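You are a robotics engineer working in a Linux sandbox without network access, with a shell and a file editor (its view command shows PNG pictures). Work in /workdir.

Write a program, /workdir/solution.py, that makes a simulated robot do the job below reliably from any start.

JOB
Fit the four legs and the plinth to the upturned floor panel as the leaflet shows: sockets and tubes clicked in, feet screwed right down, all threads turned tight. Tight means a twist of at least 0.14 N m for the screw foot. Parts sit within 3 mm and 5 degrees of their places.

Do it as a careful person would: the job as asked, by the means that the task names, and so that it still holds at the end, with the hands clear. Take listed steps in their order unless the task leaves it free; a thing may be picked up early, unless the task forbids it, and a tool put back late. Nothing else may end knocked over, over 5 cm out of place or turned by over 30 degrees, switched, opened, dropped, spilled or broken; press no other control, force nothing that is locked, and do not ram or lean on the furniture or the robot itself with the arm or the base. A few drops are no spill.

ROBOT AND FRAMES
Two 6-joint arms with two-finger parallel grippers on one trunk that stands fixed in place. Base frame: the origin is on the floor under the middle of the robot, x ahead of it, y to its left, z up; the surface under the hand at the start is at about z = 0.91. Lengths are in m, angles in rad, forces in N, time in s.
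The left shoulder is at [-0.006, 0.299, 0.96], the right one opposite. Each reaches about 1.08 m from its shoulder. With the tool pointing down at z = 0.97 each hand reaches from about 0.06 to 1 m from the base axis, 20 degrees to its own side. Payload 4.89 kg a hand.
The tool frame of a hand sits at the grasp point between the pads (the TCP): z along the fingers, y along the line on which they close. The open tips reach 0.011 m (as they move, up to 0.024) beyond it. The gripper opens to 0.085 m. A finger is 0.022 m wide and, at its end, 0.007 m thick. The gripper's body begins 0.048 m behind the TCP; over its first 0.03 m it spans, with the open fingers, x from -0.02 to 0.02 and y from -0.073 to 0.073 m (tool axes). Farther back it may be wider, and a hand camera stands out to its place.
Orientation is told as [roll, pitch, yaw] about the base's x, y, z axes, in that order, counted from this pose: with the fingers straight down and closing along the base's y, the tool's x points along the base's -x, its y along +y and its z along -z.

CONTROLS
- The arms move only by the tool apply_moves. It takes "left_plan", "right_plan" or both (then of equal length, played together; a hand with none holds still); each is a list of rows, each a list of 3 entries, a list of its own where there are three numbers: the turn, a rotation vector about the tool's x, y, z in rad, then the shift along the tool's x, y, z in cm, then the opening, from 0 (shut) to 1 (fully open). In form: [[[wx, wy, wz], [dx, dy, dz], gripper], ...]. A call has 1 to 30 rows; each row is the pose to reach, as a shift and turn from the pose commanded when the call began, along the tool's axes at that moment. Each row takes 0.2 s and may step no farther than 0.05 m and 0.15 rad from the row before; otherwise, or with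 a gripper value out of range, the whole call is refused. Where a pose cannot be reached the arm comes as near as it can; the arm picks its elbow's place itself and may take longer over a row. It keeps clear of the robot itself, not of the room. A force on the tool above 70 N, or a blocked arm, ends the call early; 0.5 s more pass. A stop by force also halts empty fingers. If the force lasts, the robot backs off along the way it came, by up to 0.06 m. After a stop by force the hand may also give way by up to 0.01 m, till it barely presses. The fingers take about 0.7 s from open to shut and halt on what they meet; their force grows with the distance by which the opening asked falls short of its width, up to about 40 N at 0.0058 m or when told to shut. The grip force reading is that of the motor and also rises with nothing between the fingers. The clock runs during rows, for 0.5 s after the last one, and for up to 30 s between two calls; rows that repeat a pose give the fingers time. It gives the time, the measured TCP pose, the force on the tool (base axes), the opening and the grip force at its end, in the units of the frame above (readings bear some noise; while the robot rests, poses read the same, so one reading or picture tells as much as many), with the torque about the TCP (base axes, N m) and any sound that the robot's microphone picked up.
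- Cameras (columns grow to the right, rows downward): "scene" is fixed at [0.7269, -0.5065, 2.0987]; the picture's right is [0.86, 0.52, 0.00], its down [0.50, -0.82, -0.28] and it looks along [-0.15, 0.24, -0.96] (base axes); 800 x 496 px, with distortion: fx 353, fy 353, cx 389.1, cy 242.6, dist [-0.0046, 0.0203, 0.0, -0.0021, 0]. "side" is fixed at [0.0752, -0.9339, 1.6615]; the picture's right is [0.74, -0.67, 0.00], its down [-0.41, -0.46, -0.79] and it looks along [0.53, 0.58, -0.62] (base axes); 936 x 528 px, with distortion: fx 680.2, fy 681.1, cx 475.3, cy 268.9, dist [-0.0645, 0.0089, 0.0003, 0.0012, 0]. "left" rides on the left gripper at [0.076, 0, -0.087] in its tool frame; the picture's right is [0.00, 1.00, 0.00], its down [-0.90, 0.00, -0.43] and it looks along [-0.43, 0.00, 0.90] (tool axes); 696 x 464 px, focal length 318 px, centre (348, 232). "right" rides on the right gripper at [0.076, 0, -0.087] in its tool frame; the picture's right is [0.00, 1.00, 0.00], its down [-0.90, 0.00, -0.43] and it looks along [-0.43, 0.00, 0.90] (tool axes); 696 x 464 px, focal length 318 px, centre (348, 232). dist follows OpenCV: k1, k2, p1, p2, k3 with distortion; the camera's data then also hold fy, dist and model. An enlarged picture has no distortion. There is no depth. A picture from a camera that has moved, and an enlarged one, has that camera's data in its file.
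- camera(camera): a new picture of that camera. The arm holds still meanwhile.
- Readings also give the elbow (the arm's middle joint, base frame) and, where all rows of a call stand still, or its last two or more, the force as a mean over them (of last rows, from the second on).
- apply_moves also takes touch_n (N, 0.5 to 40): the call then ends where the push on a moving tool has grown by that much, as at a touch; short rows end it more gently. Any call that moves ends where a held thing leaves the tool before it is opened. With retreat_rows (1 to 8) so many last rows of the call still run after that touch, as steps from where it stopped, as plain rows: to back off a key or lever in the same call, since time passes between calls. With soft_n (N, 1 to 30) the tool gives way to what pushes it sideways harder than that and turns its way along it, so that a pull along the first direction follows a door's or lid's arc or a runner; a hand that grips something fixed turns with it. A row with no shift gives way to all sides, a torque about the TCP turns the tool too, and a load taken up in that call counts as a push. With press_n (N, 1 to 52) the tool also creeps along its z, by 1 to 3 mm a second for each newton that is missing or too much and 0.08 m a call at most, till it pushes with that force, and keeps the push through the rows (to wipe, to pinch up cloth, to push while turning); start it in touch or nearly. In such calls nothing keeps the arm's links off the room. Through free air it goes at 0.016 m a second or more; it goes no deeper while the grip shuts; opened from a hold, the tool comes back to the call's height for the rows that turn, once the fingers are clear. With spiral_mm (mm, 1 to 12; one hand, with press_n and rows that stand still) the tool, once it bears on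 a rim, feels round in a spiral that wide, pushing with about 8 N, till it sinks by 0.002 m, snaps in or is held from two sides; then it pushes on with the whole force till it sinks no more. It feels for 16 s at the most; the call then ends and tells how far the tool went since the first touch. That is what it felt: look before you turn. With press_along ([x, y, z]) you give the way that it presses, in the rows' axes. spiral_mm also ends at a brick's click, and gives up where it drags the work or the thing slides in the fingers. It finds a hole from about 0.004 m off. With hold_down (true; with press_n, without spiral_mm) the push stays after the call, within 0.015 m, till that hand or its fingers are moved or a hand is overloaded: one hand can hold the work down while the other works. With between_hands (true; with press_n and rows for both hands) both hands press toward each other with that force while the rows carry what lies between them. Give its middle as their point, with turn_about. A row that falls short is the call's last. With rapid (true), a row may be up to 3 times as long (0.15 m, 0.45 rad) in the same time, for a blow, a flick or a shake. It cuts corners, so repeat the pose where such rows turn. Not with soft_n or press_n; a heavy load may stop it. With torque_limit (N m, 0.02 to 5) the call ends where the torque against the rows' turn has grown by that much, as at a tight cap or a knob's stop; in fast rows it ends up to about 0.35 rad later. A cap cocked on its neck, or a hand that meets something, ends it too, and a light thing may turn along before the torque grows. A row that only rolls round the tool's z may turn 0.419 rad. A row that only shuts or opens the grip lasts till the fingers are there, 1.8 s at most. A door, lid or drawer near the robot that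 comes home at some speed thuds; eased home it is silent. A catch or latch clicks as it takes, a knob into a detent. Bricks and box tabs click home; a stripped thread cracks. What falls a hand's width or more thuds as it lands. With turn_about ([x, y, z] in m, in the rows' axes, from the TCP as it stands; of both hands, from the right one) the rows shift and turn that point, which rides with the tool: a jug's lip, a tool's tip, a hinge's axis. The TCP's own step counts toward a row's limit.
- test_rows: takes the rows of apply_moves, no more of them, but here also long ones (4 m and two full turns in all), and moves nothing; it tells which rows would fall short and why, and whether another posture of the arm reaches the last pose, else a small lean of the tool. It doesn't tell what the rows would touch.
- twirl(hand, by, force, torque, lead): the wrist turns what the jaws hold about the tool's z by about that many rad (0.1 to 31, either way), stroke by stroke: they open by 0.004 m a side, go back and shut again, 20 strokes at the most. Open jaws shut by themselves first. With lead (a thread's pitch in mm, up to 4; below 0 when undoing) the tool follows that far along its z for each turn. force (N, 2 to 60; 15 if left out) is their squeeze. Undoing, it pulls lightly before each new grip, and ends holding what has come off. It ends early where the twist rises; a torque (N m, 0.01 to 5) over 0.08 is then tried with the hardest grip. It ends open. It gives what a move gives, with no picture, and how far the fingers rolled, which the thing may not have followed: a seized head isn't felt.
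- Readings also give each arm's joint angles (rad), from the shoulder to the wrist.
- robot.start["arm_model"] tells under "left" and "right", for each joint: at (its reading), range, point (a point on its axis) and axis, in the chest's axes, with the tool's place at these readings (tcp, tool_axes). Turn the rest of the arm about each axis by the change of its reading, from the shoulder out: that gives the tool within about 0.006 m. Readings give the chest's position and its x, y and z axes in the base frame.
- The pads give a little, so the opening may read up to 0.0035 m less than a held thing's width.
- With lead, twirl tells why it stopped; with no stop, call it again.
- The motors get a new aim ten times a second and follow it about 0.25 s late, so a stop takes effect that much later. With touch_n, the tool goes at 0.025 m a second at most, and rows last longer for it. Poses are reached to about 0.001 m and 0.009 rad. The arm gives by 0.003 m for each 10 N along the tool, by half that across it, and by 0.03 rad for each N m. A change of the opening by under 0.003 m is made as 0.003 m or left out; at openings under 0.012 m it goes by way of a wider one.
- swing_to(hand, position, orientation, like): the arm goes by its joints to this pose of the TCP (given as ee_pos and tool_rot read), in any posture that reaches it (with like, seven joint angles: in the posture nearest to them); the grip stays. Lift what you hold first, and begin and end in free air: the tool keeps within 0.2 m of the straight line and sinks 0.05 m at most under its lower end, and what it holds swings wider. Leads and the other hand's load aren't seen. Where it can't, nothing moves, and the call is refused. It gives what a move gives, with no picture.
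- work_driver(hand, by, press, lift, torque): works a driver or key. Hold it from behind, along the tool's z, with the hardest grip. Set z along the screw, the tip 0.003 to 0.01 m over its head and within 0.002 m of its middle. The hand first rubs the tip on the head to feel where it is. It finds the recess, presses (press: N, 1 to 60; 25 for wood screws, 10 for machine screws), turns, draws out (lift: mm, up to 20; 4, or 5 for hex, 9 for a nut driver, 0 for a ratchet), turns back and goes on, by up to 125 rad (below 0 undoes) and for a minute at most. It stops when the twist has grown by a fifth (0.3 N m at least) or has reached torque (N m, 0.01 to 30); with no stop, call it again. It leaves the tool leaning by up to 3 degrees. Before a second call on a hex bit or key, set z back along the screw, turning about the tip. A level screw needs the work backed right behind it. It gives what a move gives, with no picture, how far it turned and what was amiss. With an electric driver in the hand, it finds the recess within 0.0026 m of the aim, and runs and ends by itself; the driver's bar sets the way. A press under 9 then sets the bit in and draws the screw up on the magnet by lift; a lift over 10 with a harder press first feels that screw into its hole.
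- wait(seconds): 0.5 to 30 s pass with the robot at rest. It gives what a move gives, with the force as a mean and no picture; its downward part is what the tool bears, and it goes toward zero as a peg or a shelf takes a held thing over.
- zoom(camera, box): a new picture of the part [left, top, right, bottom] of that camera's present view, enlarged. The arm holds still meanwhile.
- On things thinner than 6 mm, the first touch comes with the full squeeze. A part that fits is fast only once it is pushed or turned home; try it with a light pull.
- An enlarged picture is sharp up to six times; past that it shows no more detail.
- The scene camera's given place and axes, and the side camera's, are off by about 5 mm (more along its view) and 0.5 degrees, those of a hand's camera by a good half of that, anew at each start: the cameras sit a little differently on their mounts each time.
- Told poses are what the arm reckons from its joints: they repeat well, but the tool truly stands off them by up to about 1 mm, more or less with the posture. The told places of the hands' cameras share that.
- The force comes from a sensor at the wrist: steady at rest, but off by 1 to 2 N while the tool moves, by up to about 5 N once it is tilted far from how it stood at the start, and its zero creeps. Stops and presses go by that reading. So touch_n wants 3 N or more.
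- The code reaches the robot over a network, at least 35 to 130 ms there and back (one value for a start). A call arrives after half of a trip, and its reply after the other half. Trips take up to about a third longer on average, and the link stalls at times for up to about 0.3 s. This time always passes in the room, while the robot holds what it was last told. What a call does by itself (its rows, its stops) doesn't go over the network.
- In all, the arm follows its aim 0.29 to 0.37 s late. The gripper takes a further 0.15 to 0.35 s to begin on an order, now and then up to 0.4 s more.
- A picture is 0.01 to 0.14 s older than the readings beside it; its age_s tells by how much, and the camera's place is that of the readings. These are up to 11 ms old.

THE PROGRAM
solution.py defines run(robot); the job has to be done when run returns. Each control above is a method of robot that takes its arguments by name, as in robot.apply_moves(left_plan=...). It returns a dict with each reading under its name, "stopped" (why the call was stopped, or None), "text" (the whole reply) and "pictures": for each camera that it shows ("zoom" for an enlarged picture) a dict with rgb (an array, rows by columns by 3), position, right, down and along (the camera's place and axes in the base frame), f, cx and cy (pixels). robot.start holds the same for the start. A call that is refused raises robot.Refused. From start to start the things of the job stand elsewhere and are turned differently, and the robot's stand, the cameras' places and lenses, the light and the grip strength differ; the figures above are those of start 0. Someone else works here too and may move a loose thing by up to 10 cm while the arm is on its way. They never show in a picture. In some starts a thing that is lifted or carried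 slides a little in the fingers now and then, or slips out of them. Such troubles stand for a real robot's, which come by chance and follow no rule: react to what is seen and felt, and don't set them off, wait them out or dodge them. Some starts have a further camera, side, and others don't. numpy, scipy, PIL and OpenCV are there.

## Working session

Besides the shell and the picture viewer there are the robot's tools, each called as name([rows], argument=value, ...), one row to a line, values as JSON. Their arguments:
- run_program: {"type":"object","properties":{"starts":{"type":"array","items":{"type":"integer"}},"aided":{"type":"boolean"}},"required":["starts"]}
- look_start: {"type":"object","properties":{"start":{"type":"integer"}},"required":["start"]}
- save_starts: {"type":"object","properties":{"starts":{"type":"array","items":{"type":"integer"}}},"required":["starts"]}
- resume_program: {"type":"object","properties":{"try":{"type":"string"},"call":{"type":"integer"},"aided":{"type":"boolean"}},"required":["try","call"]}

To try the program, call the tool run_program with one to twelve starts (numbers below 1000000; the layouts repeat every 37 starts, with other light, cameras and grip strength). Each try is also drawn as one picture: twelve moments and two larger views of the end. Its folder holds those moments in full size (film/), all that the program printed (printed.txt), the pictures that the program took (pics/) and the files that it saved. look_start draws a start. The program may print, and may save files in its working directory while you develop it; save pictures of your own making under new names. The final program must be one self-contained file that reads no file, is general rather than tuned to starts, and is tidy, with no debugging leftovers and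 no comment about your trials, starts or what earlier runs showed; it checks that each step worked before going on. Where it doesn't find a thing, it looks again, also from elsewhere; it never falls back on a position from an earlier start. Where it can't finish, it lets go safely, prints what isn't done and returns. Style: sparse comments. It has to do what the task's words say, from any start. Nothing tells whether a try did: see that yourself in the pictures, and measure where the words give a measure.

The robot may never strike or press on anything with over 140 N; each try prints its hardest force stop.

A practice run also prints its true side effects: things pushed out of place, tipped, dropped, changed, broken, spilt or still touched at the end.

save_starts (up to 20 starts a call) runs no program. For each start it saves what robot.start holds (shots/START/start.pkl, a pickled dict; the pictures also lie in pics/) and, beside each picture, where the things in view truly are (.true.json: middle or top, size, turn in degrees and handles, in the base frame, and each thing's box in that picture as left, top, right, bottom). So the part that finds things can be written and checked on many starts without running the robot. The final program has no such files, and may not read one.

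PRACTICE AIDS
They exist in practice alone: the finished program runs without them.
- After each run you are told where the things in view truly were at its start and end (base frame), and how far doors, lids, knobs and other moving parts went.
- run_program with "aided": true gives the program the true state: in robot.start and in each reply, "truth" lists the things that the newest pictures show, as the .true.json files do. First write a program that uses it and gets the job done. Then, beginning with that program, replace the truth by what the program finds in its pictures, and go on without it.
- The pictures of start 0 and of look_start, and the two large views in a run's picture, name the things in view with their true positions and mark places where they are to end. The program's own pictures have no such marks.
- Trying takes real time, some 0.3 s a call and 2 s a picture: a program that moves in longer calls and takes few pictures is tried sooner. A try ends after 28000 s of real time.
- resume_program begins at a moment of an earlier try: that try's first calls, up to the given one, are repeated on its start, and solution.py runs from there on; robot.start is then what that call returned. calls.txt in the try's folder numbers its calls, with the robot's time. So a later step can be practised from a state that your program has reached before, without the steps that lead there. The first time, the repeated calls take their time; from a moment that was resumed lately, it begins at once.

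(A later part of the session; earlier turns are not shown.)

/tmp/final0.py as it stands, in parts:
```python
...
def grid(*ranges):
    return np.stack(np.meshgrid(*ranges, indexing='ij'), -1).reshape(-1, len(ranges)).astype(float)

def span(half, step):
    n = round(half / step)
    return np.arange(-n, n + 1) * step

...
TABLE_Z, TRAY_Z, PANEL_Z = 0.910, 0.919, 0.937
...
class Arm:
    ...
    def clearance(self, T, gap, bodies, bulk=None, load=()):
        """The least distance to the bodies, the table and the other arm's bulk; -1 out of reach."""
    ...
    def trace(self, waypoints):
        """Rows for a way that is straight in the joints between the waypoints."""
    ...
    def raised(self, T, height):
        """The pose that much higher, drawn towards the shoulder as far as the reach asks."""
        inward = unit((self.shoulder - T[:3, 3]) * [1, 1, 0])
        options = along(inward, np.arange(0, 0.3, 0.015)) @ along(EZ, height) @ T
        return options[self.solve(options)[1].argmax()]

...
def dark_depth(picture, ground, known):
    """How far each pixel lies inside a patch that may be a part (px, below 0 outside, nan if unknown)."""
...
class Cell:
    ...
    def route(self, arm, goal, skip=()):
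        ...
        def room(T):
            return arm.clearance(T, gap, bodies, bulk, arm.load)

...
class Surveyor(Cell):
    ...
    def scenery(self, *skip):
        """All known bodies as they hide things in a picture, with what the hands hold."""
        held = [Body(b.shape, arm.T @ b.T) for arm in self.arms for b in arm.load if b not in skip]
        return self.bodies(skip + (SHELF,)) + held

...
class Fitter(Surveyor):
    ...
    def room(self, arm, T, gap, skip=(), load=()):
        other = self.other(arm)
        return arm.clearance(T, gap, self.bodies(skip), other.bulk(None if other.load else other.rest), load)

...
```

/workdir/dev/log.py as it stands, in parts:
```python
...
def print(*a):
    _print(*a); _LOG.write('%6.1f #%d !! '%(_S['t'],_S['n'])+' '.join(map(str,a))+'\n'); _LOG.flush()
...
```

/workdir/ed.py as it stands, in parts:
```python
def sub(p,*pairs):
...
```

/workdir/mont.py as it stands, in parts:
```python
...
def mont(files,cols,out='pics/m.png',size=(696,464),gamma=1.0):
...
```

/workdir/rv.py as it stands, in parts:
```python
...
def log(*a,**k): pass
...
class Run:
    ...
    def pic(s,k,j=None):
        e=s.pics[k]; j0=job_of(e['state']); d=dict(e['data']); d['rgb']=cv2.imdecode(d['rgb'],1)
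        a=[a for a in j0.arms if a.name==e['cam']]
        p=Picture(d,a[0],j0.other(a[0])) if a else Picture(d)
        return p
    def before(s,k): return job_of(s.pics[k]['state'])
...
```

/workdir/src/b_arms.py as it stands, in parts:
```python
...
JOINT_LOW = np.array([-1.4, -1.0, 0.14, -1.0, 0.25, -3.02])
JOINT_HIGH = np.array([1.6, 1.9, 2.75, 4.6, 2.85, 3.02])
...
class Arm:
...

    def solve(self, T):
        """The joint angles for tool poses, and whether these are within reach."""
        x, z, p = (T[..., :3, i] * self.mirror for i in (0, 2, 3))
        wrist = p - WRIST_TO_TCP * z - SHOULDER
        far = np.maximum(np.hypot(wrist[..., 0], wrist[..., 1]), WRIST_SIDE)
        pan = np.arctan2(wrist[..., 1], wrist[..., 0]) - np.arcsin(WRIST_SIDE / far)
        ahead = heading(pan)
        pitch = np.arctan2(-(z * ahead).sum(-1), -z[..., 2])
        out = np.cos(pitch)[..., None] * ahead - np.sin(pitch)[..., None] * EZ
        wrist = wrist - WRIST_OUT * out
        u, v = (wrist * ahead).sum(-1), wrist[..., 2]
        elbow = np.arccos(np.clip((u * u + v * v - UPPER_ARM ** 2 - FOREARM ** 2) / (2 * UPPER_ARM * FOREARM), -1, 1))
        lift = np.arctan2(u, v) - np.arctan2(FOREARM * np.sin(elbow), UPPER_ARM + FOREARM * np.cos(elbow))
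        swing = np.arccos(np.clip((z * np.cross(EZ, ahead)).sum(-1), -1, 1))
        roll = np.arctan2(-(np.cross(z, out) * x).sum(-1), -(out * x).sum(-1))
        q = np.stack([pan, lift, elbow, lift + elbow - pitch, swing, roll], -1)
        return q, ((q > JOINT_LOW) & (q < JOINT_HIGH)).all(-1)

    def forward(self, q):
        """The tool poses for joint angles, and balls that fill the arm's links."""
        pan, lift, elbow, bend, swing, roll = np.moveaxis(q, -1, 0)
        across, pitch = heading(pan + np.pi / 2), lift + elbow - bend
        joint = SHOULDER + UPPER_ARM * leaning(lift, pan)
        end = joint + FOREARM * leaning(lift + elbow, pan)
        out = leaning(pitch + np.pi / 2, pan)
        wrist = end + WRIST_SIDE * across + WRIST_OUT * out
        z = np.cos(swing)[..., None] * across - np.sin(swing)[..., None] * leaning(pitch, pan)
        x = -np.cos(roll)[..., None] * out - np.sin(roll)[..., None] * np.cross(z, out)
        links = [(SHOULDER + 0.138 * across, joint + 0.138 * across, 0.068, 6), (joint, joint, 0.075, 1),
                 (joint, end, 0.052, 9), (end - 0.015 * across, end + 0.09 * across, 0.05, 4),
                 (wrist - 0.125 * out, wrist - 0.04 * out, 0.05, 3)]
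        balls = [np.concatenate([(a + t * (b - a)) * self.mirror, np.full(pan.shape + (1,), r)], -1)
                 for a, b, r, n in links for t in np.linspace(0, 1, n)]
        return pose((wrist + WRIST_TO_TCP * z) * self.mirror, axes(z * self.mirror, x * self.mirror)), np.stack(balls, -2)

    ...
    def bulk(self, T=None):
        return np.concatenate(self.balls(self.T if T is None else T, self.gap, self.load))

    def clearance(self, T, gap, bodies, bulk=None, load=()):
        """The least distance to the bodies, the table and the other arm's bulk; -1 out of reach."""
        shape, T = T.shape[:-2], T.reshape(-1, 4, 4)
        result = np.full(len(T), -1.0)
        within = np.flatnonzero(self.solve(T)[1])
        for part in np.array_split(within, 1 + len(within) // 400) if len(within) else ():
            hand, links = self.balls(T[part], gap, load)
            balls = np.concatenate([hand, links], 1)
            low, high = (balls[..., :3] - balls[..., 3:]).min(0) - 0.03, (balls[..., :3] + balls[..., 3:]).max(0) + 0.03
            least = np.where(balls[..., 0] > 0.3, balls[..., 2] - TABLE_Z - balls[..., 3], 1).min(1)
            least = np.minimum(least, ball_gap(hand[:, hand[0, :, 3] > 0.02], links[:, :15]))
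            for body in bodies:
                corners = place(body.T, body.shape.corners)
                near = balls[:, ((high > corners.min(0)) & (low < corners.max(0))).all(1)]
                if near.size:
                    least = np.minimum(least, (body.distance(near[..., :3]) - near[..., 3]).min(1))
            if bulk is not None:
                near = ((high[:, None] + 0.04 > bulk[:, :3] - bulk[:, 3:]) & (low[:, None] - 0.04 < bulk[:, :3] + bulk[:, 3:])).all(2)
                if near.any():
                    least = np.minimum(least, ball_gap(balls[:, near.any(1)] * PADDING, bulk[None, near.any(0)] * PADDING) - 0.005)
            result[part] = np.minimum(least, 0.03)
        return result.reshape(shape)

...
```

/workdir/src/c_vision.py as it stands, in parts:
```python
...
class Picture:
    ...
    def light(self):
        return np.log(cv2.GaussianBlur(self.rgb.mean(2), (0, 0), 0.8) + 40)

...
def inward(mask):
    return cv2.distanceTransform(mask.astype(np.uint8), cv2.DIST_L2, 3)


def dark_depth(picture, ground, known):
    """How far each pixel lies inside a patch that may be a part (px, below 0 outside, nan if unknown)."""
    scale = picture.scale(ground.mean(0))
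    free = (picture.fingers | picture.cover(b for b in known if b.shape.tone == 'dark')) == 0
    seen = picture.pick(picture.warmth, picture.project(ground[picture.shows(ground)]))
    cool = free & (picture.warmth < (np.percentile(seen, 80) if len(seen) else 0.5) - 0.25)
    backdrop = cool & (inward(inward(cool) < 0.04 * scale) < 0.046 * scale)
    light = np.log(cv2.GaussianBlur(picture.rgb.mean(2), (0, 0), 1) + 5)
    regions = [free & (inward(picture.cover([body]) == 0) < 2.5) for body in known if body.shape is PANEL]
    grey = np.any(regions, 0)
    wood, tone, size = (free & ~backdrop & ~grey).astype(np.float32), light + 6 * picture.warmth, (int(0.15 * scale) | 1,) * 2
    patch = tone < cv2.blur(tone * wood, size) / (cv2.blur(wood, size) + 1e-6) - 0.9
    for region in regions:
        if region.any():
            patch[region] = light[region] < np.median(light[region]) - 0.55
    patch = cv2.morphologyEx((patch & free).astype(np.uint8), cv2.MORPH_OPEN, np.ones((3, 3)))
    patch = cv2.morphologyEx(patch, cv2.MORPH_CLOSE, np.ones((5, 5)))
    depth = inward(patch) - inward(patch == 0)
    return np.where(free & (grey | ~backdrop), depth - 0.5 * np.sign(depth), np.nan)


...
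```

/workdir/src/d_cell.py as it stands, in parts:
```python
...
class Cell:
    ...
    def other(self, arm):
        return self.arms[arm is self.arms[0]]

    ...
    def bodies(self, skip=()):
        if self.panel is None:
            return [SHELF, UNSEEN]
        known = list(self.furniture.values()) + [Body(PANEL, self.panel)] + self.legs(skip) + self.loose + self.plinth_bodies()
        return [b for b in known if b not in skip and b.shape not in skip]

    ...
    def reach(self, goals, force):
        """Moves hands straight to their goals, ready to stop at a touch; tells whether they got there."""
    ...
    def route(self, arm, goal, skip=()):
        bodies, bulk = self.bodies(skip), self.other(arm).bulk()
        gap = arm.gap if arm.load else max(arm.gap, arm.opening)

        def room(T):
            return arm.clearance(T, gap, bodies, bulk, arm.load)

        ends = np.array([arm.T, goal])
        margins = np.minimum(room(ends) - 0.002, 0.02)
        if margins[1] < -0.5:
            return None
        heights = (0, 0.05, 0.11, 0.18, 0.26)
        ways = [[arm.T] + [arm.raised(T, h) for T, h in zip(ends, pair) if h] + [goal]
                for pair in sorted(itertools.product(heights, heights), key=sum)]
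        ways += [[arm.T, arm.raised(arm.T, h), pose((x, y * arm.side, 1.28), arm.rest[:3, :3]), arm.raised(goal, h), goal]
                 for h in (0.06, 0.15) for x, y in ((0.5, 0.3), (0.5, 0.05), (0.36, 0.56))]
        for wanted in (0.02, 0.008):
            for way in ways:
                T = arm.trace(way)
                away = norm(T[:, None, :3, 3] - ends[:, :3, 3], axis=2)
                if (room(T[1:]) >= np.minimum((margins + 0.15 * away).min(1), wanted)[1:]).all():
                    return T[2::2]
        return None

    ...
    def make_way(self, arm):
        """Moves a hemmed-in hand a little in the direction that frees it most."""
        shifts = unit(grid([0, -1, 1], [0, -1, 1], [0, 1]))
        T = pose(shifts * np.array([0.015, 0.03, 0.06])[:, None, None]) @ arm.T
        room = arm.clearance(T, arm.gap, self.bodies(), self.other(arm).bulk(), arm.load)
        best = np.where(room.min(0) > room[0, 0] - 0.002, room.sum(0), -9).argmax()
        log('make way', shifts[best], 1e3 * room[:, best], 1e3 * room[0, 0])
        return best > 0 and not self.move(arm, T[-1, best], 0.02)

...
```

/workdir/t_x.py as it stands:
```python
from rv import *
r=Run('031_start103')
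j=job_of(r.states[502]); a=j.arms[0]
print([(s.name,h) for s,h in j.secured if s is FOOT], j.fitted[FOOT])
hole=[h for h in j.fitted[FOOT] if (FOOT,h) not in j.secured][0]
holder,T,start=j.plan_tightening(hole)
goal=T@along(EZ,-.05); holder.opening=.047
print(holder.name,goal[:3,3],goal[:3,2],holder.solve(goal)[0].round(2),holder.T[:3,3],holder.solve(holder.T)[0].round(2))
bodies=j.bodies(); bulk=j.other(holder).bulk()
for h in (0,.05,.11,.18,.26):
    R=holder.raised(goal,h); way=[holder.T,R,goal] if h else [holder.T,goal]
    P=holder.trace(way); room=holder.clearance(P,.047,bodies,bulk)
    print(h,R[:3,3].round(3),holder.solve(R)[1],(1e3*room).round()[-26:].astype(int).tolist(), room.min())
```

```bash
cd /workdir && cat >> t_x.py <<'E'
print(holder.gap, j.route(holder,goal) is not None)
for h in (.05,.11,.18,.26):
    R=holder.raised(goal,h); way=[holder.T,R,goal]
    P=holder.trace(way); room=holder.clearance(P,holder.gap,bodies,bulk)
    print(h,(1e3*room).round()[-12:].astype(int).tolist(), room.min())
E
python3 t_x.py | tail -5; cat t_plan3.py t_tight.py t_pl3.py
```

```text
0.0653 False
0.05 [30, 30, 28, 17, 13, 12, 18, 19, 22, 21, 7, 6] 0.006123645782959711
0.11 [30, 30, 30, 30, 30, 30, 30, 30, 30, 23, 7, 6] 0.006123645782959711
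0.18 [30, 30, 30, 30, 30, 30, 30, 30, 30, 22, 7, 6] 0.006123645782959711
0.26 [30, 30, 30, 30, 30, 30, 30, 30, 29, 21, 7, 6] 0.006123645782959711
from t_plan2 import *
for s in [0,1,2,3,4,5,6,7,8,9,10,11,17,23,25,29][int(sys.argv[1])::2]:
    c=cell2(s); out=[]; t=time.time()
    for shape in PARTS:
        if shape is FOOT: c.plinth_fitted=True
        for _ in range(4):
            try: part,arm,hole=c.choose(shape)
            except Mishap as m: out.append(str(m)); c.fitted[shape]={0,1,2,3}; break
            g,cost=c.plan_pick(arm,part,hole); hold=c.hold_and_targets(shape,hole)[0]; T=c.picking(arm,part,hold,g[None])[0][0]
            if cost>3 or hole is None or arm is not c.arm_for(part.middle): out.append('%s%s%s %.1f t%d b%d o%d y%.1f r%.1f'%(shape.name[0],arm.name[0],hole,cost,np.degrees(np.arccos(-T[2,2])),np.degrees(g[0]),g[4]*1e3,g[5]*1e3,1e3*c.room(arm,T,hold.width+g[4],[part])))
            c.loose.remove(part); c.fitted[shape].add(hole if hole is not None else min({0,1,2,3}-c.fitted[shape]))
    print(s,'%.0fs'%(time.time()-t),' | '.join(out),flush=True)
from t_pl import *
import sys,time
dx,dy=map(float,sys.argv[1:3])
for s in map(int,sys.argv[3:]):
    j,pa,pl=tcell(s); j.panel=pose((dx,dy,0))@j.panel; j.plinth_fitted=True; j.fitted[FOOT]={0,1,2,3}; j.loose=[]; out=[]; t=time.time()
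    for h in range(4):
        tl=lambda T:round(np.degrees(np.arccos(-T[2,2]*.99999)))
        try:
            holder,T,start=j.plan_tightening(h); r='%s%d,%d'%(holder.name[0],tl(T),tl(start))
        except Mishap: r='NONE'
        arm=j.arm_for(j.seat(FOOT,h)[:3,3]); st,an=j.stroke(arm,h,.009)
        r+='/%.1f,%d'%(an,tl(st))
        out.append(r)
    print(s,j.panel[:2,3].round(3),*out,round(time.time()-t),flush=True)
from t_pl import *
import time,sys
for s in map(int,sys.argv[1:]):
    j,_,_=tcell(s)
    for k in range(4):
        t=time.time()
        try: p=j.plan_carriage()
        except Mishap as m: print(s,m,round(time.time()-t,1)); break
        tl=[(a.name[0],round(np.degrees(np.arccos(-G[2,2]*.99999))),round(np.degrees(np.arctan2(G[1,2],G[0,2])))) for a,G in p.grips.items()]
        print(s,Body(BOARD,j.plinth).middle.round(2),'%.1fs c%.1f'%(time.time()-t,p.cost),tl,'tip',round(np.degrees(norm(rotvec(inv(j.plinth)@p.stops[1])))),len(p.stops),'h%.3f'%p.stops[3][2,3],(inv(j.panel)@p.stops[-1])[:2,3].round(3),flush=True)
        if np.allclose(p.stops[-1],j.plinth_seat()): break
        j.plinth=p.stops[-1]
```

```bash
cd /workdir && cp -r src bak/src_031 && cat ed.py && (python3 t_tight.py 0 0 0 3 5 9 12 15 17 20 23 28 29 32 > /tmp/tight_old.txt &  python3 t_pl3.py 0 3 5 7 9 12 23 25 28 29 32 > /tmp/pl_old.txt; wait); (python3 t_plan3.py 0 > /tmp/p_old0.txt & python3 t_plan3.py 1 > /tmp/p_old1.txt; wait); head -3 t_pl.py t_plan2.py off.py
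```

```text
def sub(p,*pairs):
    p='/workdir/src/'+p; s=open(p).read()
    for a,b in pairs:
        if isinstance(a,tuple):
            i=s.index(a[0]); j=s.index(a[1],i) if a[1] else len(s); s=s[:i]+b+s[j:]
        else:
            assert a in s,a; s=s.replace(a,b)
    open(p,'w').write(s)
==> t_pl.py <==
from rv import *
from dump import truth
def tcell(s):

==> t_plan2.py <==
from t_plan import *
import off
def cell2(s):

==> off.py <==
# offline helpers: load src, collected data
import glob,pickle,time,numpy as np,cv2
for f in sorted(glob.glob('/workdir/src/*.py')): exec(compile(open(f).read(),f,'exec'),globals())
```

```bash
cd /workdir && python3 - <<'E'
from ed import sub
sub('b_arms.py',
("(joint, end, 0.052, 9)","(joint, end, 0.07, 9)"),
('''    def solve(self, T):
        """The joint angles for tool poses, and whether these are within reach."""''','''    def solve(self, T, slack=0.0):
        """The joint angles for tool poses, and whether these are within reach."""'''),
("((q > JOINT_LOW) & (q < JOINT_HIGH)).all(-1)","((q > JOINT_LOW - slack) & (q < JOINT_HIGH + slack)).all(-1)"),
("def clearance(self, T, gap, bodies, bulk=None, load=()):","def clearance(self, T, gap, bodies, bulk=None, load=(), slack=0.0):"),
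("within = np.flatnonzero(self.solve(T)[1])\n        for part","within = np.flatnonzero(self.solve(T, slack)[1])\n        for part"),
)
sub('d_cell.py',
("return arm.clearance(T, gap, bodies, bulk, arm.load)\n","return arm.clearance(T, gap, bodies, bulk, arm.load, 0.13)\n"),
("if margins[1] < -0.5:","if margins.min() < -0.5:"),
("""        for wanted in (0.02, 0.008):
            for way in ways:
""","""        ways = [way for way in ways if arm.solve(np.array(way[1:]))[1].all()]
        for wanted in (0.02, 0.008, 0.004):
            for way in ways:
"""),
("room = arm.clearance(T, arm.gap, self.bodies(), self.other(arm).bulk(), arm.load)","room = arm.clearance(T, arm.gap, self.bodies(), self.other(arm).bulk(), arm.load, 0.13)"),
)
E
(python3 t_tight.py 0 0 0 3 5 9 12 15 17 20 23 28 29 32 > /tmp/tight_new.txt &  python3 t_pl3.py 0 3 5 7 9 12 23 25 28 29 32 > /tmp/pl_new.txt; wait); (python3 t_plan3.py 0 > /tmp/p_new0.txt & python3 t_plan3.py 1 > /tmp/p_new1.txt; wait); paste -d'\n' /tmp/tight_old.txt /tmp/tight_new.txt; echo; cat /tmp/pl_old.txt; echo; cat /tmp/pl_new.txt; for k in 0 1; do paste -d'\n' /tmp/p_old$k.txt /tmp/p_new$k.txt | cut -c1-220; done
```

```text
0 [ 0.574 -0.046] l70,0/5.6,0 r70,12/5.6,0 l80,0/5.6,0 l70,0/5.6,0 1
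0 [ 0.574 -0.046] l70,0/5.6,0 r70,12/5.6,0 l90,0/5.6,0 l70,0/5.6,0 1
3 [ 0.642 -0.024] l70,12/5.6,0 r70,24/5.6,0 l80,0/5.7,0 l70,0/5.6,0 1
3 [ 0.642 -0.024] l70,12/5.6,0 r70,24/5.6,0 l90,0/5.7,0 l70,0/5.6,0 1
5 [ 0.642 -0.149] l70,0/5.6,0 r70,36/5.6,0 l80,0/5.6,0 l70,0/5.6,0 1
5 [ 0.642 -0.149] l70,0/5.6,0 r70,36/5.6,0 l80,0/5.6,0 l70,0/5.6,0 1
9 [ 0.639 -0.1  ] l70,0/5.6,0 r70,36/5.6,0 l90,0/5.6,0 l70,0/5.6,0 1
9 [ 0.639 -0.1  ] l70,0/5.6,0 r70,36/5.6,0 l80,0/5.6,0 l70,0/5.6,0 1
12 [ 0.589 -0.1  ] l70,0/5.6,0 r70,24/5.6,0 l90,0/5.6,0 l70,0/5.6,0 1
12 [ 0.589 -0.1  ] l70,0/5.6,0 r70,24/5.6,0 l70,0/5.6,0 l70,0/5.6,0 1
15 [ 0.733 -0.062] l70,24/5.6,0 r70,36/5.6,0 l70,0/5.6,0 l70,0/5.6,0 1
15 [ 0.733 -0.062] l70,24/5.6,0 r70,36/5.6,0 l70,0/5.6,0 l70,0/5.6,0 1
17 [ 0.734 -0.066] l70,24/5.6,0 r70,36/5.6,0 l70,0/5.6,0 l70,0/5.6,0 1
17 [ 0.734 -0.066] l70,24/5.6,0 r70,36/5.6,0 l80,0/5.6,0 l70,0/5.6,0 1
20 [ 0.73  -0.148] l70,12/2.7,12 r70,48/5.6,0 l70,0/5.6,0 l70,0/5.6,0 1
20 [ 0.73  -0.148] l70,12/2.7,12 r70,48/5.6,0 l70,0/5.6,0 l70,0/5.6,0 1
23 [ 0.739 -0.15 ] l70,12/2.5,12 r70,48/5.6,0 l70,0/5.6,0 l70,0/5.6,0 1
23 [ 0.739 -0.15 ] l70,12/2.5,12 r70,48/5.6,0 l70,0/5.6,0 l70,0/5.6,0 1
28 [ 0.789 -0.15 ] l70,24/2.2,24 r70,48/5.6,0 l70,0/5.6,0 l70,0/5.6,0 1
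28 [ 0.789 -0.15 ] l70,24/2.2,24 r70,48/5.6,0 l70,0/5.6,0 l70,0/5.6,0 1
29 [0.63  0.014] l70,0/5.6,0 l80,0/5.6,0 l60,24/5.6,0 l90,0/5.7,0 1
29 [0.63  0.014] l70,0/5.6,0 l80,0/5.6,0 l60,24/5.6,0 l90,0/5.7,0 1
32 [ 0.58  -0.046] l70,0/5.6,0 r70,12/5.6,0 l90,0/5.6,0 l70,0/5.6,0 1
32 [ 0.58  -0.046] l70,0/5.6,0 r70,12/5.6,0 l90,0/5.6,0 l70,0/5.6,0 1

0 [ 0.89 -0.02  0.99] 0.6s c1.3 [('l', 42, -36), ('r', 42, 36)] tip 0 6 h1.014 [0.045 0.   ]
3 [0.84 0.1  0.99] 1.4s c0.5 [('l', 20, 90)] tip 0 9 h1.083 [-0.066  0.1  ]
3 [0.64 0.08 1.01] 0.6s c1.6 [('l', 42, -36), ('r', 42, 36)] tip 0 6 h1.083 [0.045 0.   ]
5 [ 0.93 -0.15  0.99] 0.5s c1.4 [('l', 42, -36), ('r', 42, 36)] tip 0 6 h1.014 [0.045 0.   ]
7 [0.83 0.09 0.99] 0.4s c1.7 [('l', 20, -90)] tip 14 9 h1.083 [0.045 0.   ]
9 [ 0.92 -0.06  0.99] 0.6s c1.3 [('l', 42, -36), ('r', 42, 36)] tip 0 6 h1.014 [0.045 0.   ]
12 [ 0.87 -0.08  0.99] 0.6s c1.3 [('l', 42, -36), ('r', 42, 36)] tip 0 6 h1.014 [0.045 0.   ]
23 [ 1.04 -0.15  0.99] 0.2s c1.3 [('l', 42, -36), ('r', 42, 36)] tip 0 6 h1.014 [0.045 0.   ]
25 [0.89 0.16 0.99] 1.1s c1.7 [('l', 20, 90)] tip 14 9 h1.083 [-0.066  0.1  ]
25 [0.67 0.09 1.01] 0.5s c1.6 [('l', 42, -36), ('r', 42, 36)] tip 0 6 h1.083 [0.045 0.   ]
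28 [ 1.01 -0.13  0.99] 0.6s c3.2 [('r', 20, -90)] tip 28 9 h1.113 [-0.065 -0.109]
28 [ 0.78 -0.25  1.01] 0.2s c1.4 [('l', 42, -12), ('r', 42, 36)] tip 0 6 h1.083 [0.045 0.   ]
29 [0.93 0.07 0.99] 0.3s c3.4 [('l', 48, -24), ('r', 27, 12)] tip 0 6 h1.083 [0.045 0.   ]
32 [ 0.9  -0.04  0.99] 0.5s c1.3 [('l', 42, -36), ('r', 42, 36)] tip 0 6 h1.014 [0.045 0.   ]

0 [ 0.89 -0.02  0.99] 0.6s c1.3 [('l', 42, -36), ('r', 42, 36)] tip 0 6 h1.014 [0.045 0.   ]
3 [0.84 0.1  0.99] 1.4s c0.5 [('l', 20, 90)] tip 0 9 h1.083 [-0.066  0.1  ]
3 [0.64 0.08 1.01] 0.5s c1.6 [('l', 42, -36), ('r', 42, 36)] tip 0 6 h1.083 [0.045 0.   ]
5 [ 0.93 -0.15  0.99] 0.4s c1.4 [('l', 42, -36), ('r', 42, 36)] tip 0 6 h1.014 [0.045 0.   ]
7 [0.83 0.09 0.99] 0.4s c1.7 [('l', 20, -90)] tip 14 9 h1.083 [0.045 0.   ]
9 [ 0.92 -0.06  0.99] 0.4s c1.3 [('l', 42, -36), ('r', 42, 36)] tip 0 6 h1.014 [0.045 0.   ]
12 [ 0.87 -0.08  0.99] 0.5s c1.3 [('l', 42, -36), ('r', 42, 36)] tip 0 6 h1.014 [0.045 0.   ]
23 [ 1.04 -0.15  0.99] 0.2s c1.3 [('l', 42, -36), ('r', 42, 36)] tip 0 6 h1.014 [0.045 0.   ]
25 [0.89 0.16 0.99] 1.1s c1.7 [('l', 20, 90)] tip 14 9 h1.083 [-0.066  0.1  ]
25 [0.67 0.09 1.01] 0.5s c1.6 [('l', 42, -36), ('r', 42, 36)] tip 0 6 h1.083 [0.045 0.   ]
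28 [ 1.01 -0.13  0.99] 0.6s c3.2 [('r', 20, -90)] tip 28 9 h1.113 [-0.065 -0.109]
28 [ 0.78 -0.25  1.01] 0.2s c1.4 [('l', 42, -12), ('r', 42, 36)] tip 0 6 h1.083 [0.045 0.   ]
29 [0.93 0.07 0.99] 0.3s c3.4 [('l', 48, -24), ('r', 27, 12)] tip 0 6 h1.083 [0.045 0.   ]
32 [ 0.9  -0.04  0.99] 0.5s c1.3 [('l', 42, -36), ('r', 42, 36)] tip 0 6 h1.014 [0.045 0.   ]
0 18s tr3 3.2 t21 b77 o20 y-0.6 r2.9
0 18s tr3 3.4 t21 b77 o20 y-0.6 r2.9
2 15s 
2 13s 
4 23s tl0 3.4 t25 b76 o20 y0.2 r1.0
4 21s tl0 3.4 t25 b76 o20 y0.2 r1.0
6 13s 
6 13s 
8 16s tr3 3.7 t24 b-82 o20 y-0.1 r1.3
8 15s tr3 3.7 t24 b-82 o20 y-0.1 r1.3
10 15s 
10 14s 
17 13s 
17 11s 
25 14s 
25 12s 
1 18s 
1 17s 
3 16s 
3 14s tr3 3.2 t15 b75 o16 y0.0 r2.6
5 12s 
5 11s 
7 14s 
7 13s 
9 13s 
9 13s 
11 14s flNone 2.2 t40 b139 o20 y0.8 r17.9
11 13s flNone 2.2 t40 b139 o20 y0.8 r17.9
23 16s flNone 2.2 t61 b118 o20 y-0.1 r16.3
23 14s flNone 2.2 t61 b118 o20 y-0.1 r16.1
29 12s 
29 11s 
```

```bash
cd /workdir && python3 rv.py 031_start97 141 142 143 144 181 182 183 184; cat t_lo.py
```

```text
from rv import *
import re,time
# re-run list_parts on logged look_overs, compare with truth
for name in sys.argv[1:]:
    r=Run(name)
    for l in open(r.dir+'/log.txt'):
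        w=l.split()
        if len(w)>5 and w[3]=='listed' and int(w[2][1:])>24:
            k=int(w[2][1:]); c=np.array(eval(re.search(r'\[.*?\]',l).group(0))); j=r.before(k)
            ps=[r.pic(i) for i in range(k-3,k+1)]; t=time.time()
            if abs(c[1]-j.panel[1,3])>.3 and name.endswith('85'): continue
            half=(.2,.2); j.loose = [b for b in j.loose if (np.abs(b.middle - c)[:2] > half).any()]
            found=find_parts(ps,c,half,j.scenery()); tr=r.pics[k]['truth']; out=[]
            for sc,b in found:
                e=min([norm(t['centre']-b.middle) for t in tr if b.shape.name in t['name']]+[1])
                if sc>.5: out.append('%s%.2f/t%d/e%d'%(b.shape.name[0],sc,np.degrees(np.arccos(b.T[2,2].clip(-1,1))),1e3*e))
            print(name,k,*out,'%.0fs'%(time.time()-t),flush=True)
```

View /workdir/pics/m.png

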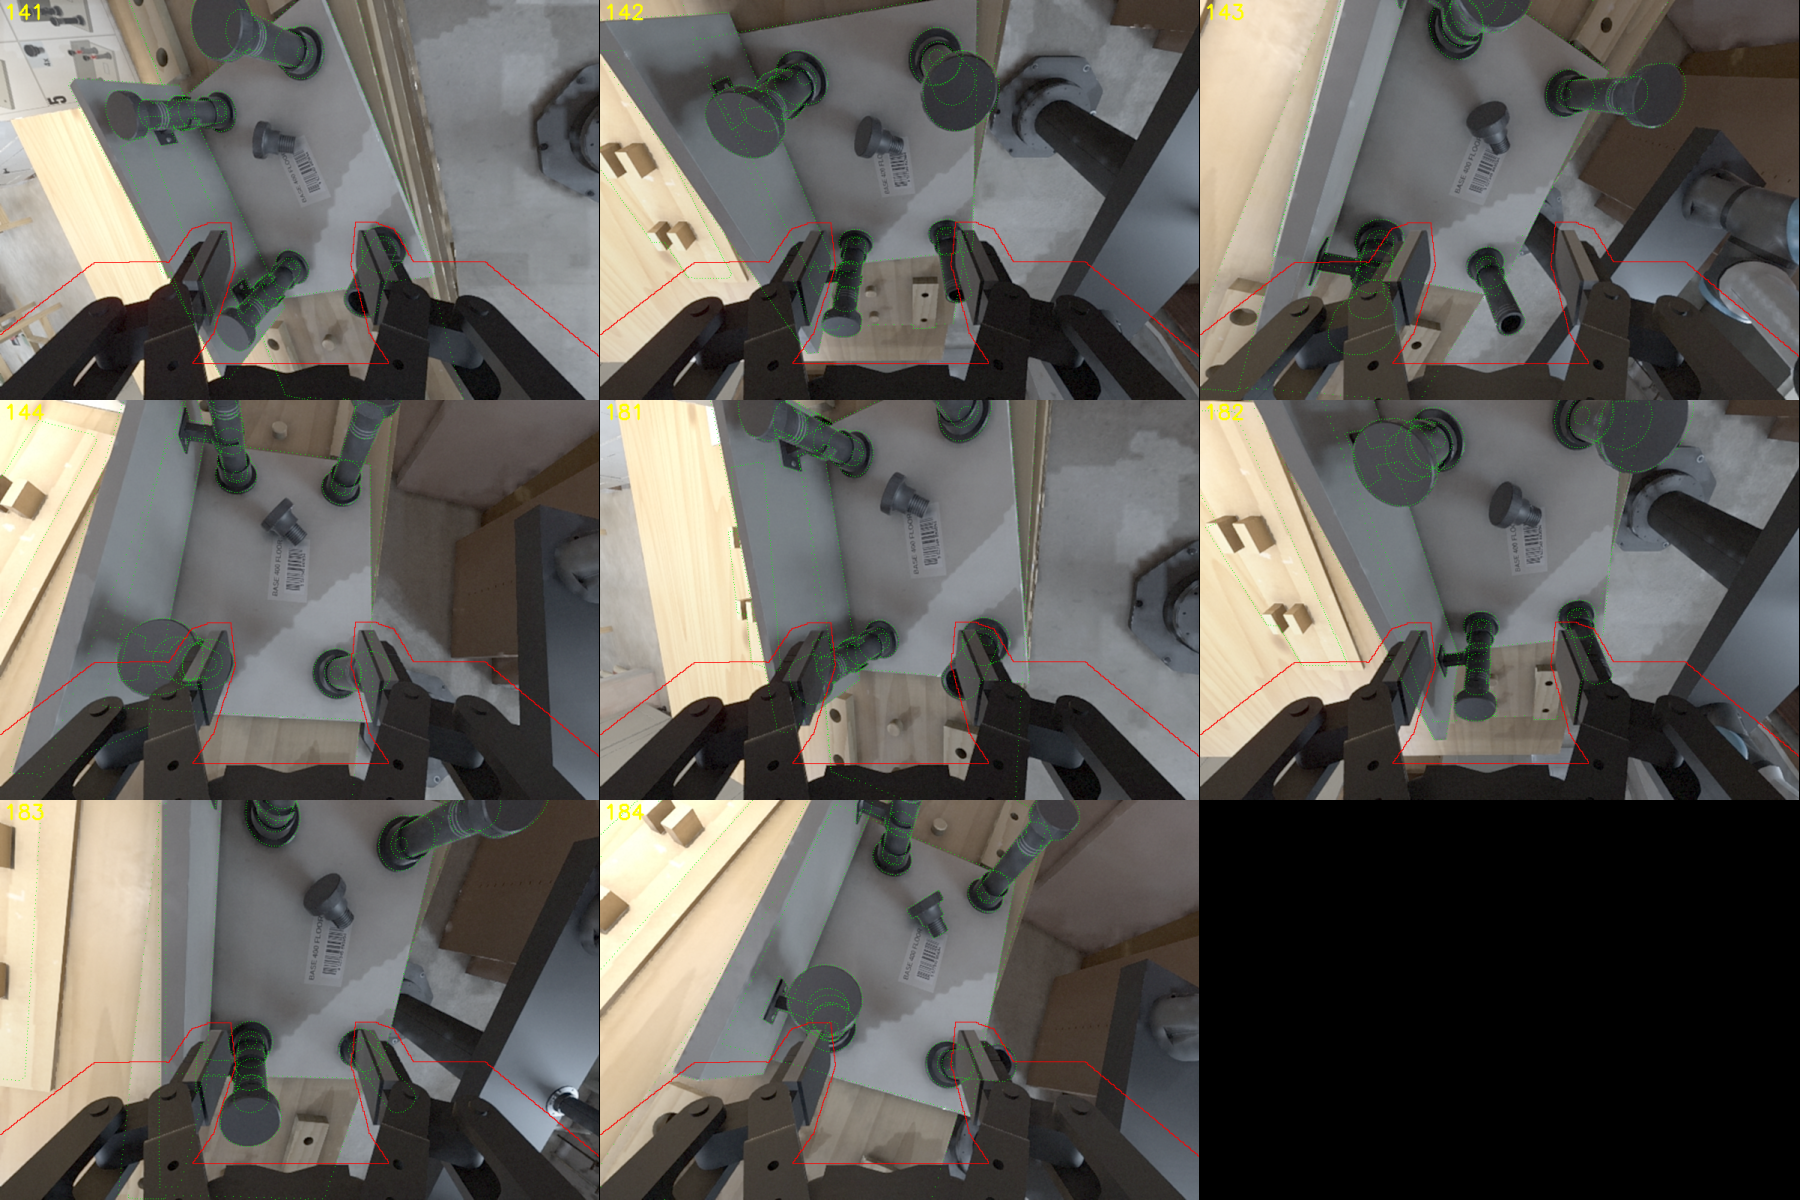

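```bash
cd /workdir && grep -c listed runs/0[23]*/log.txt | awk -F: '$2>2{printf "%s ", $1}' | sed 's#runs/##g;s#/log.txt##g'; echo; cat > t_x.py <<'E'
from rv import *
import sys
ims=[]
for run,ks in (('031_start97',(141,142,143,144)),('031_start122',None)):
    r=Run(run)
    if ks is None:
        l=[int(l.split()[2][1:]) for l in open(r.dir+'/log.txt') if ' listed ' in l][-1]; ks=(l-3,l-1)
    for k in ks:
        p=r.pic(k); j=r.before(k); known=j.scenery(); c=j.panel[:3,3]
        ground = c * [1, 1, 0] + grid(span(.2, 0.004), span(.2, 0.004), [TRAY_Z])
        d=dark_depth(p,ground[::7],known)
        im=(255*(p.rgb/255)**.7).astype(np.uint8)[...,::-1].copy(); im[d>0,2]=255; ims.append(im)
mont(ims,3,size=(600,400))
E
python3 t_x.py
```

```text
020_start0 020_start28 020_start8 021_start0 021_start11 021_start23 022_start38 022_start48 022_start60 022_start64 022_start65 022_start69 023_start43 023_start46 023_start47 023_start49 030_start66 030_start84 030_start85 031_start103 031_start106 031_start121 031_start122 031_start139 031_start87 031_start97 
```

View /workdir/pics/m.png

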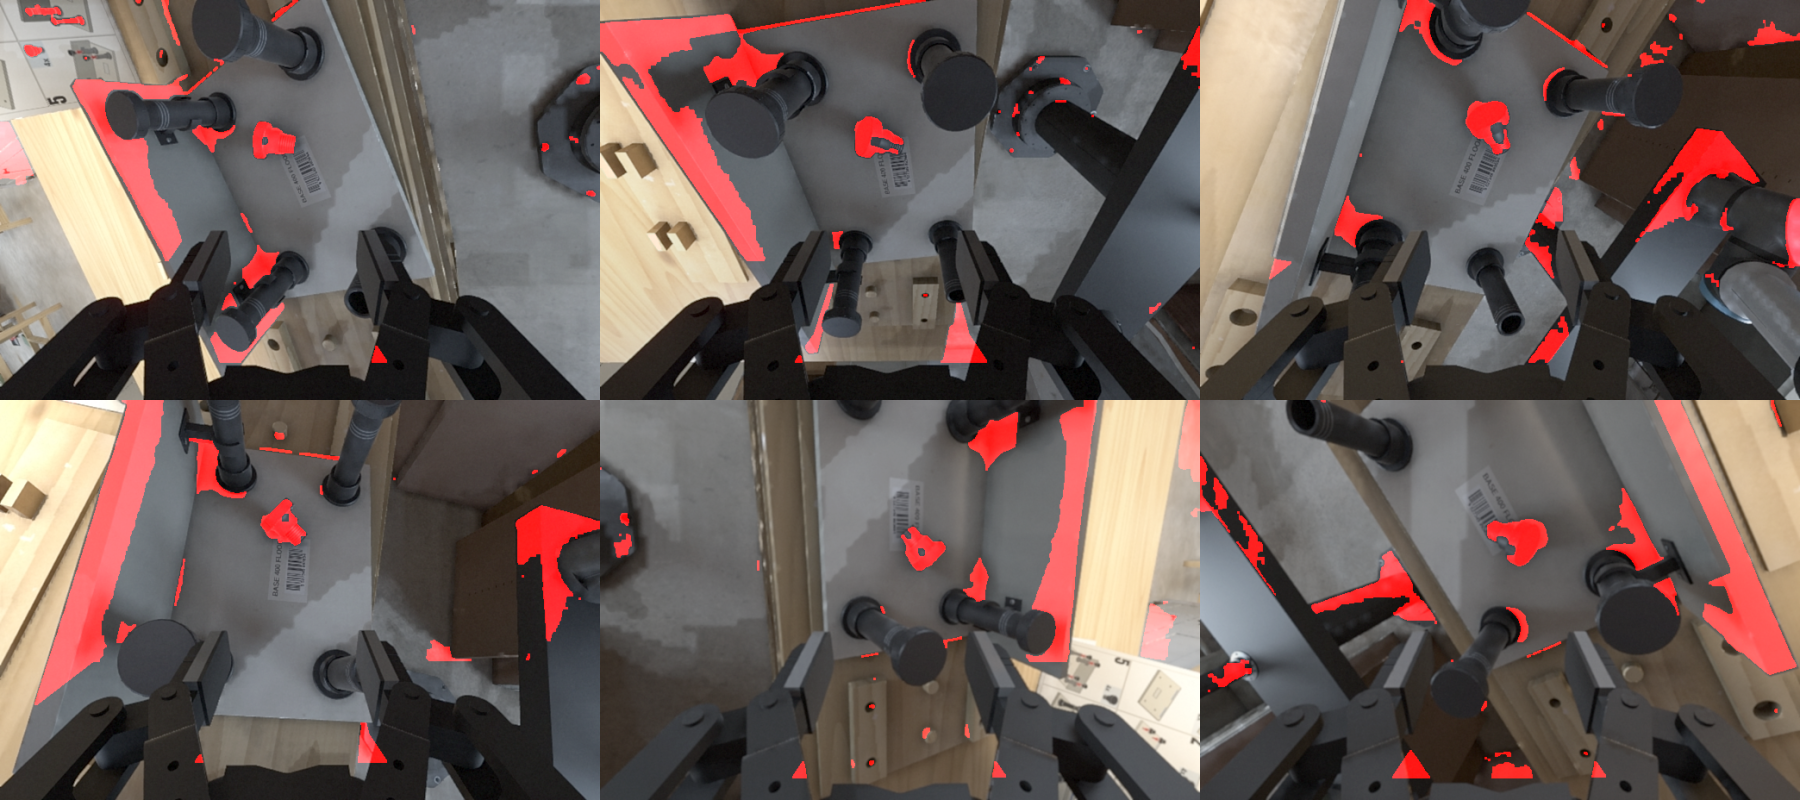

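```bash
cd /workdir && sed -i "s/if abs(c\[1\]-j.panel\[1,3\])>.3 and name.endswith('85'): continue/if abs(c[1]-j.panel[1,3])>.2 or abs(c[0]-j.panel[0,3])>.2: continue/" t_lo.py && R1="031_start97 031_start122 030_start85 022_start48" R2="022_start60 022_start69 031_start87 030_start84 021_start11 021_start23 031_start106" && (python3 t_lo.py $R1 > /tmp/a1 2>&1 & python3 t_lo.py $R2 > /tmp/a2 2>&1; wait) && python3 - <<'E'
from ed import sub
sub('c_vision.py',
("""            patch[region] = light[region] < np.median(light[region]) - 0.55
""","""            dark = region & (light < np.median(light[region]) - 0.5)
            patch[region] = inward(inward(~dark) < 0.008 * scale)[region] > 0.008 * scale - 1
"""))
E
(python3 t_lo.py $R1 > /tmp/b1 2>&1 & python3 t_lo.py $R2 > /tmp/b2 2>&1; wait); paste -d'\n' <(cat /tmp/a1 /tmp/a2) <(cat /tmp/b1 /tmp/b2) | cut -c1-150
```

```text
031_start97 109 f1.72/t0/e1 8s
031_start97 109 f1.70/t0/e1 t0.55/t53/e116 3s
031_start97 144 2s
031_start97 144 f1.62/t69/e1 4s
031_start97 156 s0.53/t97/e142 8s
031_start97 156 f1.62/t71/e1 s0.53/t97/e142 10s
031_start97 184 f1.61/t71/e1 s0.57/t57/e137 3s
031_start97 184 f1.59/t71/e1 s0.57/t57/e137 5s
031_start122 122 f1.40/t71/e1 3s
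031_start122 122 f1.46/t71/e1 5s
030_start85 46 s1.42/t24/e1 6s
030_start85 46 s1.32/t24/e1 7s
030_start85 58 s1.35/t24/e1 6s
030_start85 58 s1.22/t24/e1 7s
030_start85 66 t0.75/t90/e1 s1.48/t23/e1 7s
030_start85 66 t1.16/t88/e1 s1.43/t23/e1 8s
030_start85 75 s1.48/t24/e1 t1.16/t90/e2 8s
030_start85 75 t1.16/t90/e2 s1.40/t24/e1 8s
030_start85 84 t1.20/t88/e1 s1.48/t24/e1 7s
030_start85 84 t1.22/t88/e0 s1.37/t24/e1 8s
030_start85 96 s1.35/t24/e2 6s
030_start85 96 s1.25/t24/e2 6s
030_start85 116 s1.35/t24/e1 6s
030_start85 116 s1.26/t24/e1 6s
030_start85 125 s1.81/t0/e1 t1.58/t90/e2 4s
030_start85 125 t1.56/t90/e2 s1.69/t0/e1 9s
030_start85 213 7s
030_start85 213 f1.65/t70/e1 5s
030_start85 221 f1.59/t71/e1 6s
030_start85 221 f1.67/t71/e1 8s
022_start48 46 t1.61/t90/e1 f0.70/t46/e327 9s
022_start48 46 s0.83/t24/e19 f0.90/t136/e152 f0.82/t107/e111 20s
022_start48 54 s1.68/t25/e1 1s
022_start48 54 s1.58/t25/e1 7s
022_start48 128 f1.53/t71/e1 3s
022_start48 128 f1.45/t71/e0 4s
022_start48 148 f1.54/t71/e1 4s
022_start48 148 f1.50/t71/e1 5s
022_start69 119 f1.27/t69/e1 8s
022_start69 119 f1.37/t70/e1 4s
021_start11 46 s1.76/t106/e0 t1.58/t90/e1 3s
021_start11 46 s1.69/t106/e0 t1.57/t90/e1 3s
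```

```bash
cd /workdir && cat > t_x.py <<'E'
from rv import *
import sys
ims=[]
for run,ks in (('022_start48',(43,44,45,46)),('030_start85',(55,57))):
    r=Run(run)
    for k in ks:
        p=r.pic(k); j=r.before(k); known=j.scenery(); c=j.panel[:3,3]
        ground = c * [1, 1, 0] + grid(span(.2, 0.004), span(.2, 0.004), [TRAY_Z])
        d=dark_depth(p,ground[::7],known)
        im=(255*(p.rgb/255)**.7).astype(np.uint8)[...,::-1].copy(); im[d>0,2]=255; ims.append(im)
mont(ims,3,size=(600,400))
E
python3 t_x.py
```

```text
(no output)
```

View /workdir/pics/m.png

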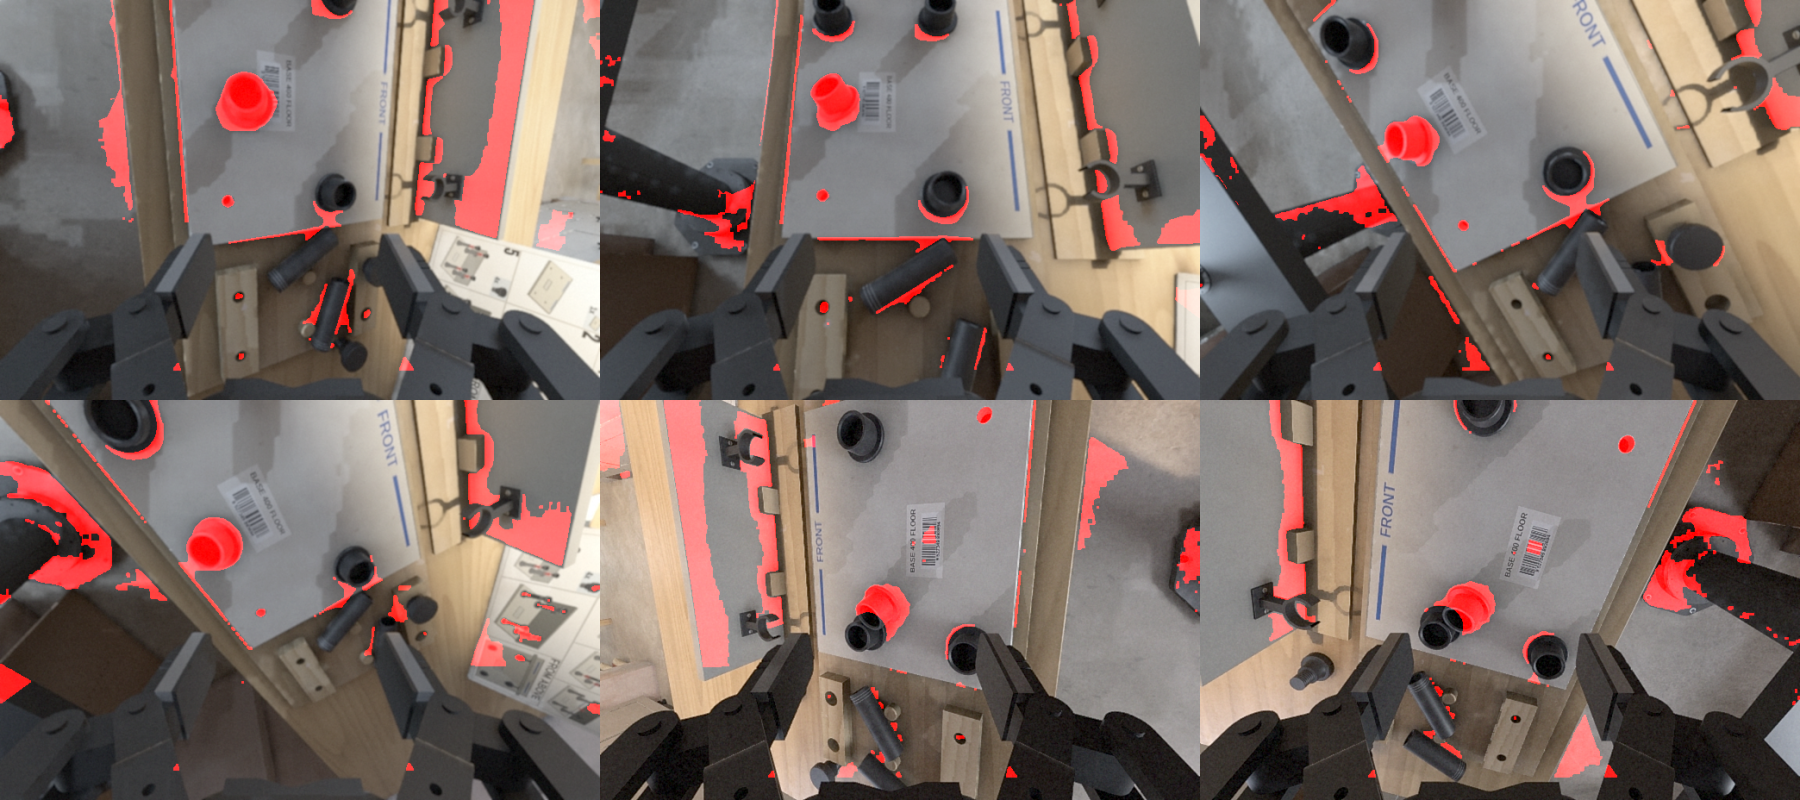

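```bash
cd /workdir && python3 - <<'E'
from ed import sub
sub('c_vision.py',
("""            dark = region & (light < np.median(light[region]) - 0.5)
""","""            shade = np.median(light[region]) - light
            dark = region & (shade > np.clip(0.5 * cv2.dilate(shade, np.ones((int(0.025 * scale) | 1,) * 2)), 0.45, 0.8))
"""))
E
R1="031_start97 031_start122 030_start85 022_start48" R2="022_start60 022_start69 031_start87 030_start84 021_start11 021_start23 031_start106"; (python3 t_lo.py 031_start97 031_start122 022_start48 $R2 > /tmp/b1 2>&1 & python3 t_lo.py 030_start85 > /tmp/b2 2>&1; wait); cat /tmp/b1 /tmp/b2 | cut -c1-150; python3 t_x.py
```

```text
031_start97 109 f1.72/t0/e1 10s
031_start97 144 f1.69/t69/e1 3s
031_start97 156 f1.61/t71/e1 s0.53/t97/e142 11s
031_start97 184 f1.64/t71/e1 s0.60/t53/e138 5s
031_start122 122 f1.53/t71/e1 4s
022_start48 46 t1.60/t90/e1 f0.72/t174/e335 11s
022_start48 54 s1.70/t25/e1 1s
022_start48 128 f1.60/t71/e1 4s
022_start48 148 f1.61/t71/e1 4s
022_start69 119 f1.37/t70/e1 s0.50/t90/e35 4s
021_start11 46 s1.80/t106/e0 t1.58/t90/e1 3s
030_start85 46 s1.57/t24/e1 2s
030_start85 58 s1.49/t24/e1 2s
030_start85 66 s1.63/t23/e1 t1.16/t88/e1 3s
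030_start85 75 s1.63/t24/e1 t1.16/t90/e2 4s
030_start85 84 s1.64/t24/e1 t1.22/t88/e0 4s
030_start85 96 s1.50/t24/e2 2s
030_start85 116 s1.50/t24/e1 1s
030_start85 125 s1.82/t0/e1 t1.56/t90/e2 5s
030_start85 213 f1.73/t70/e1 5s
030_start85 221 f1.70/t71/e1 15s
```

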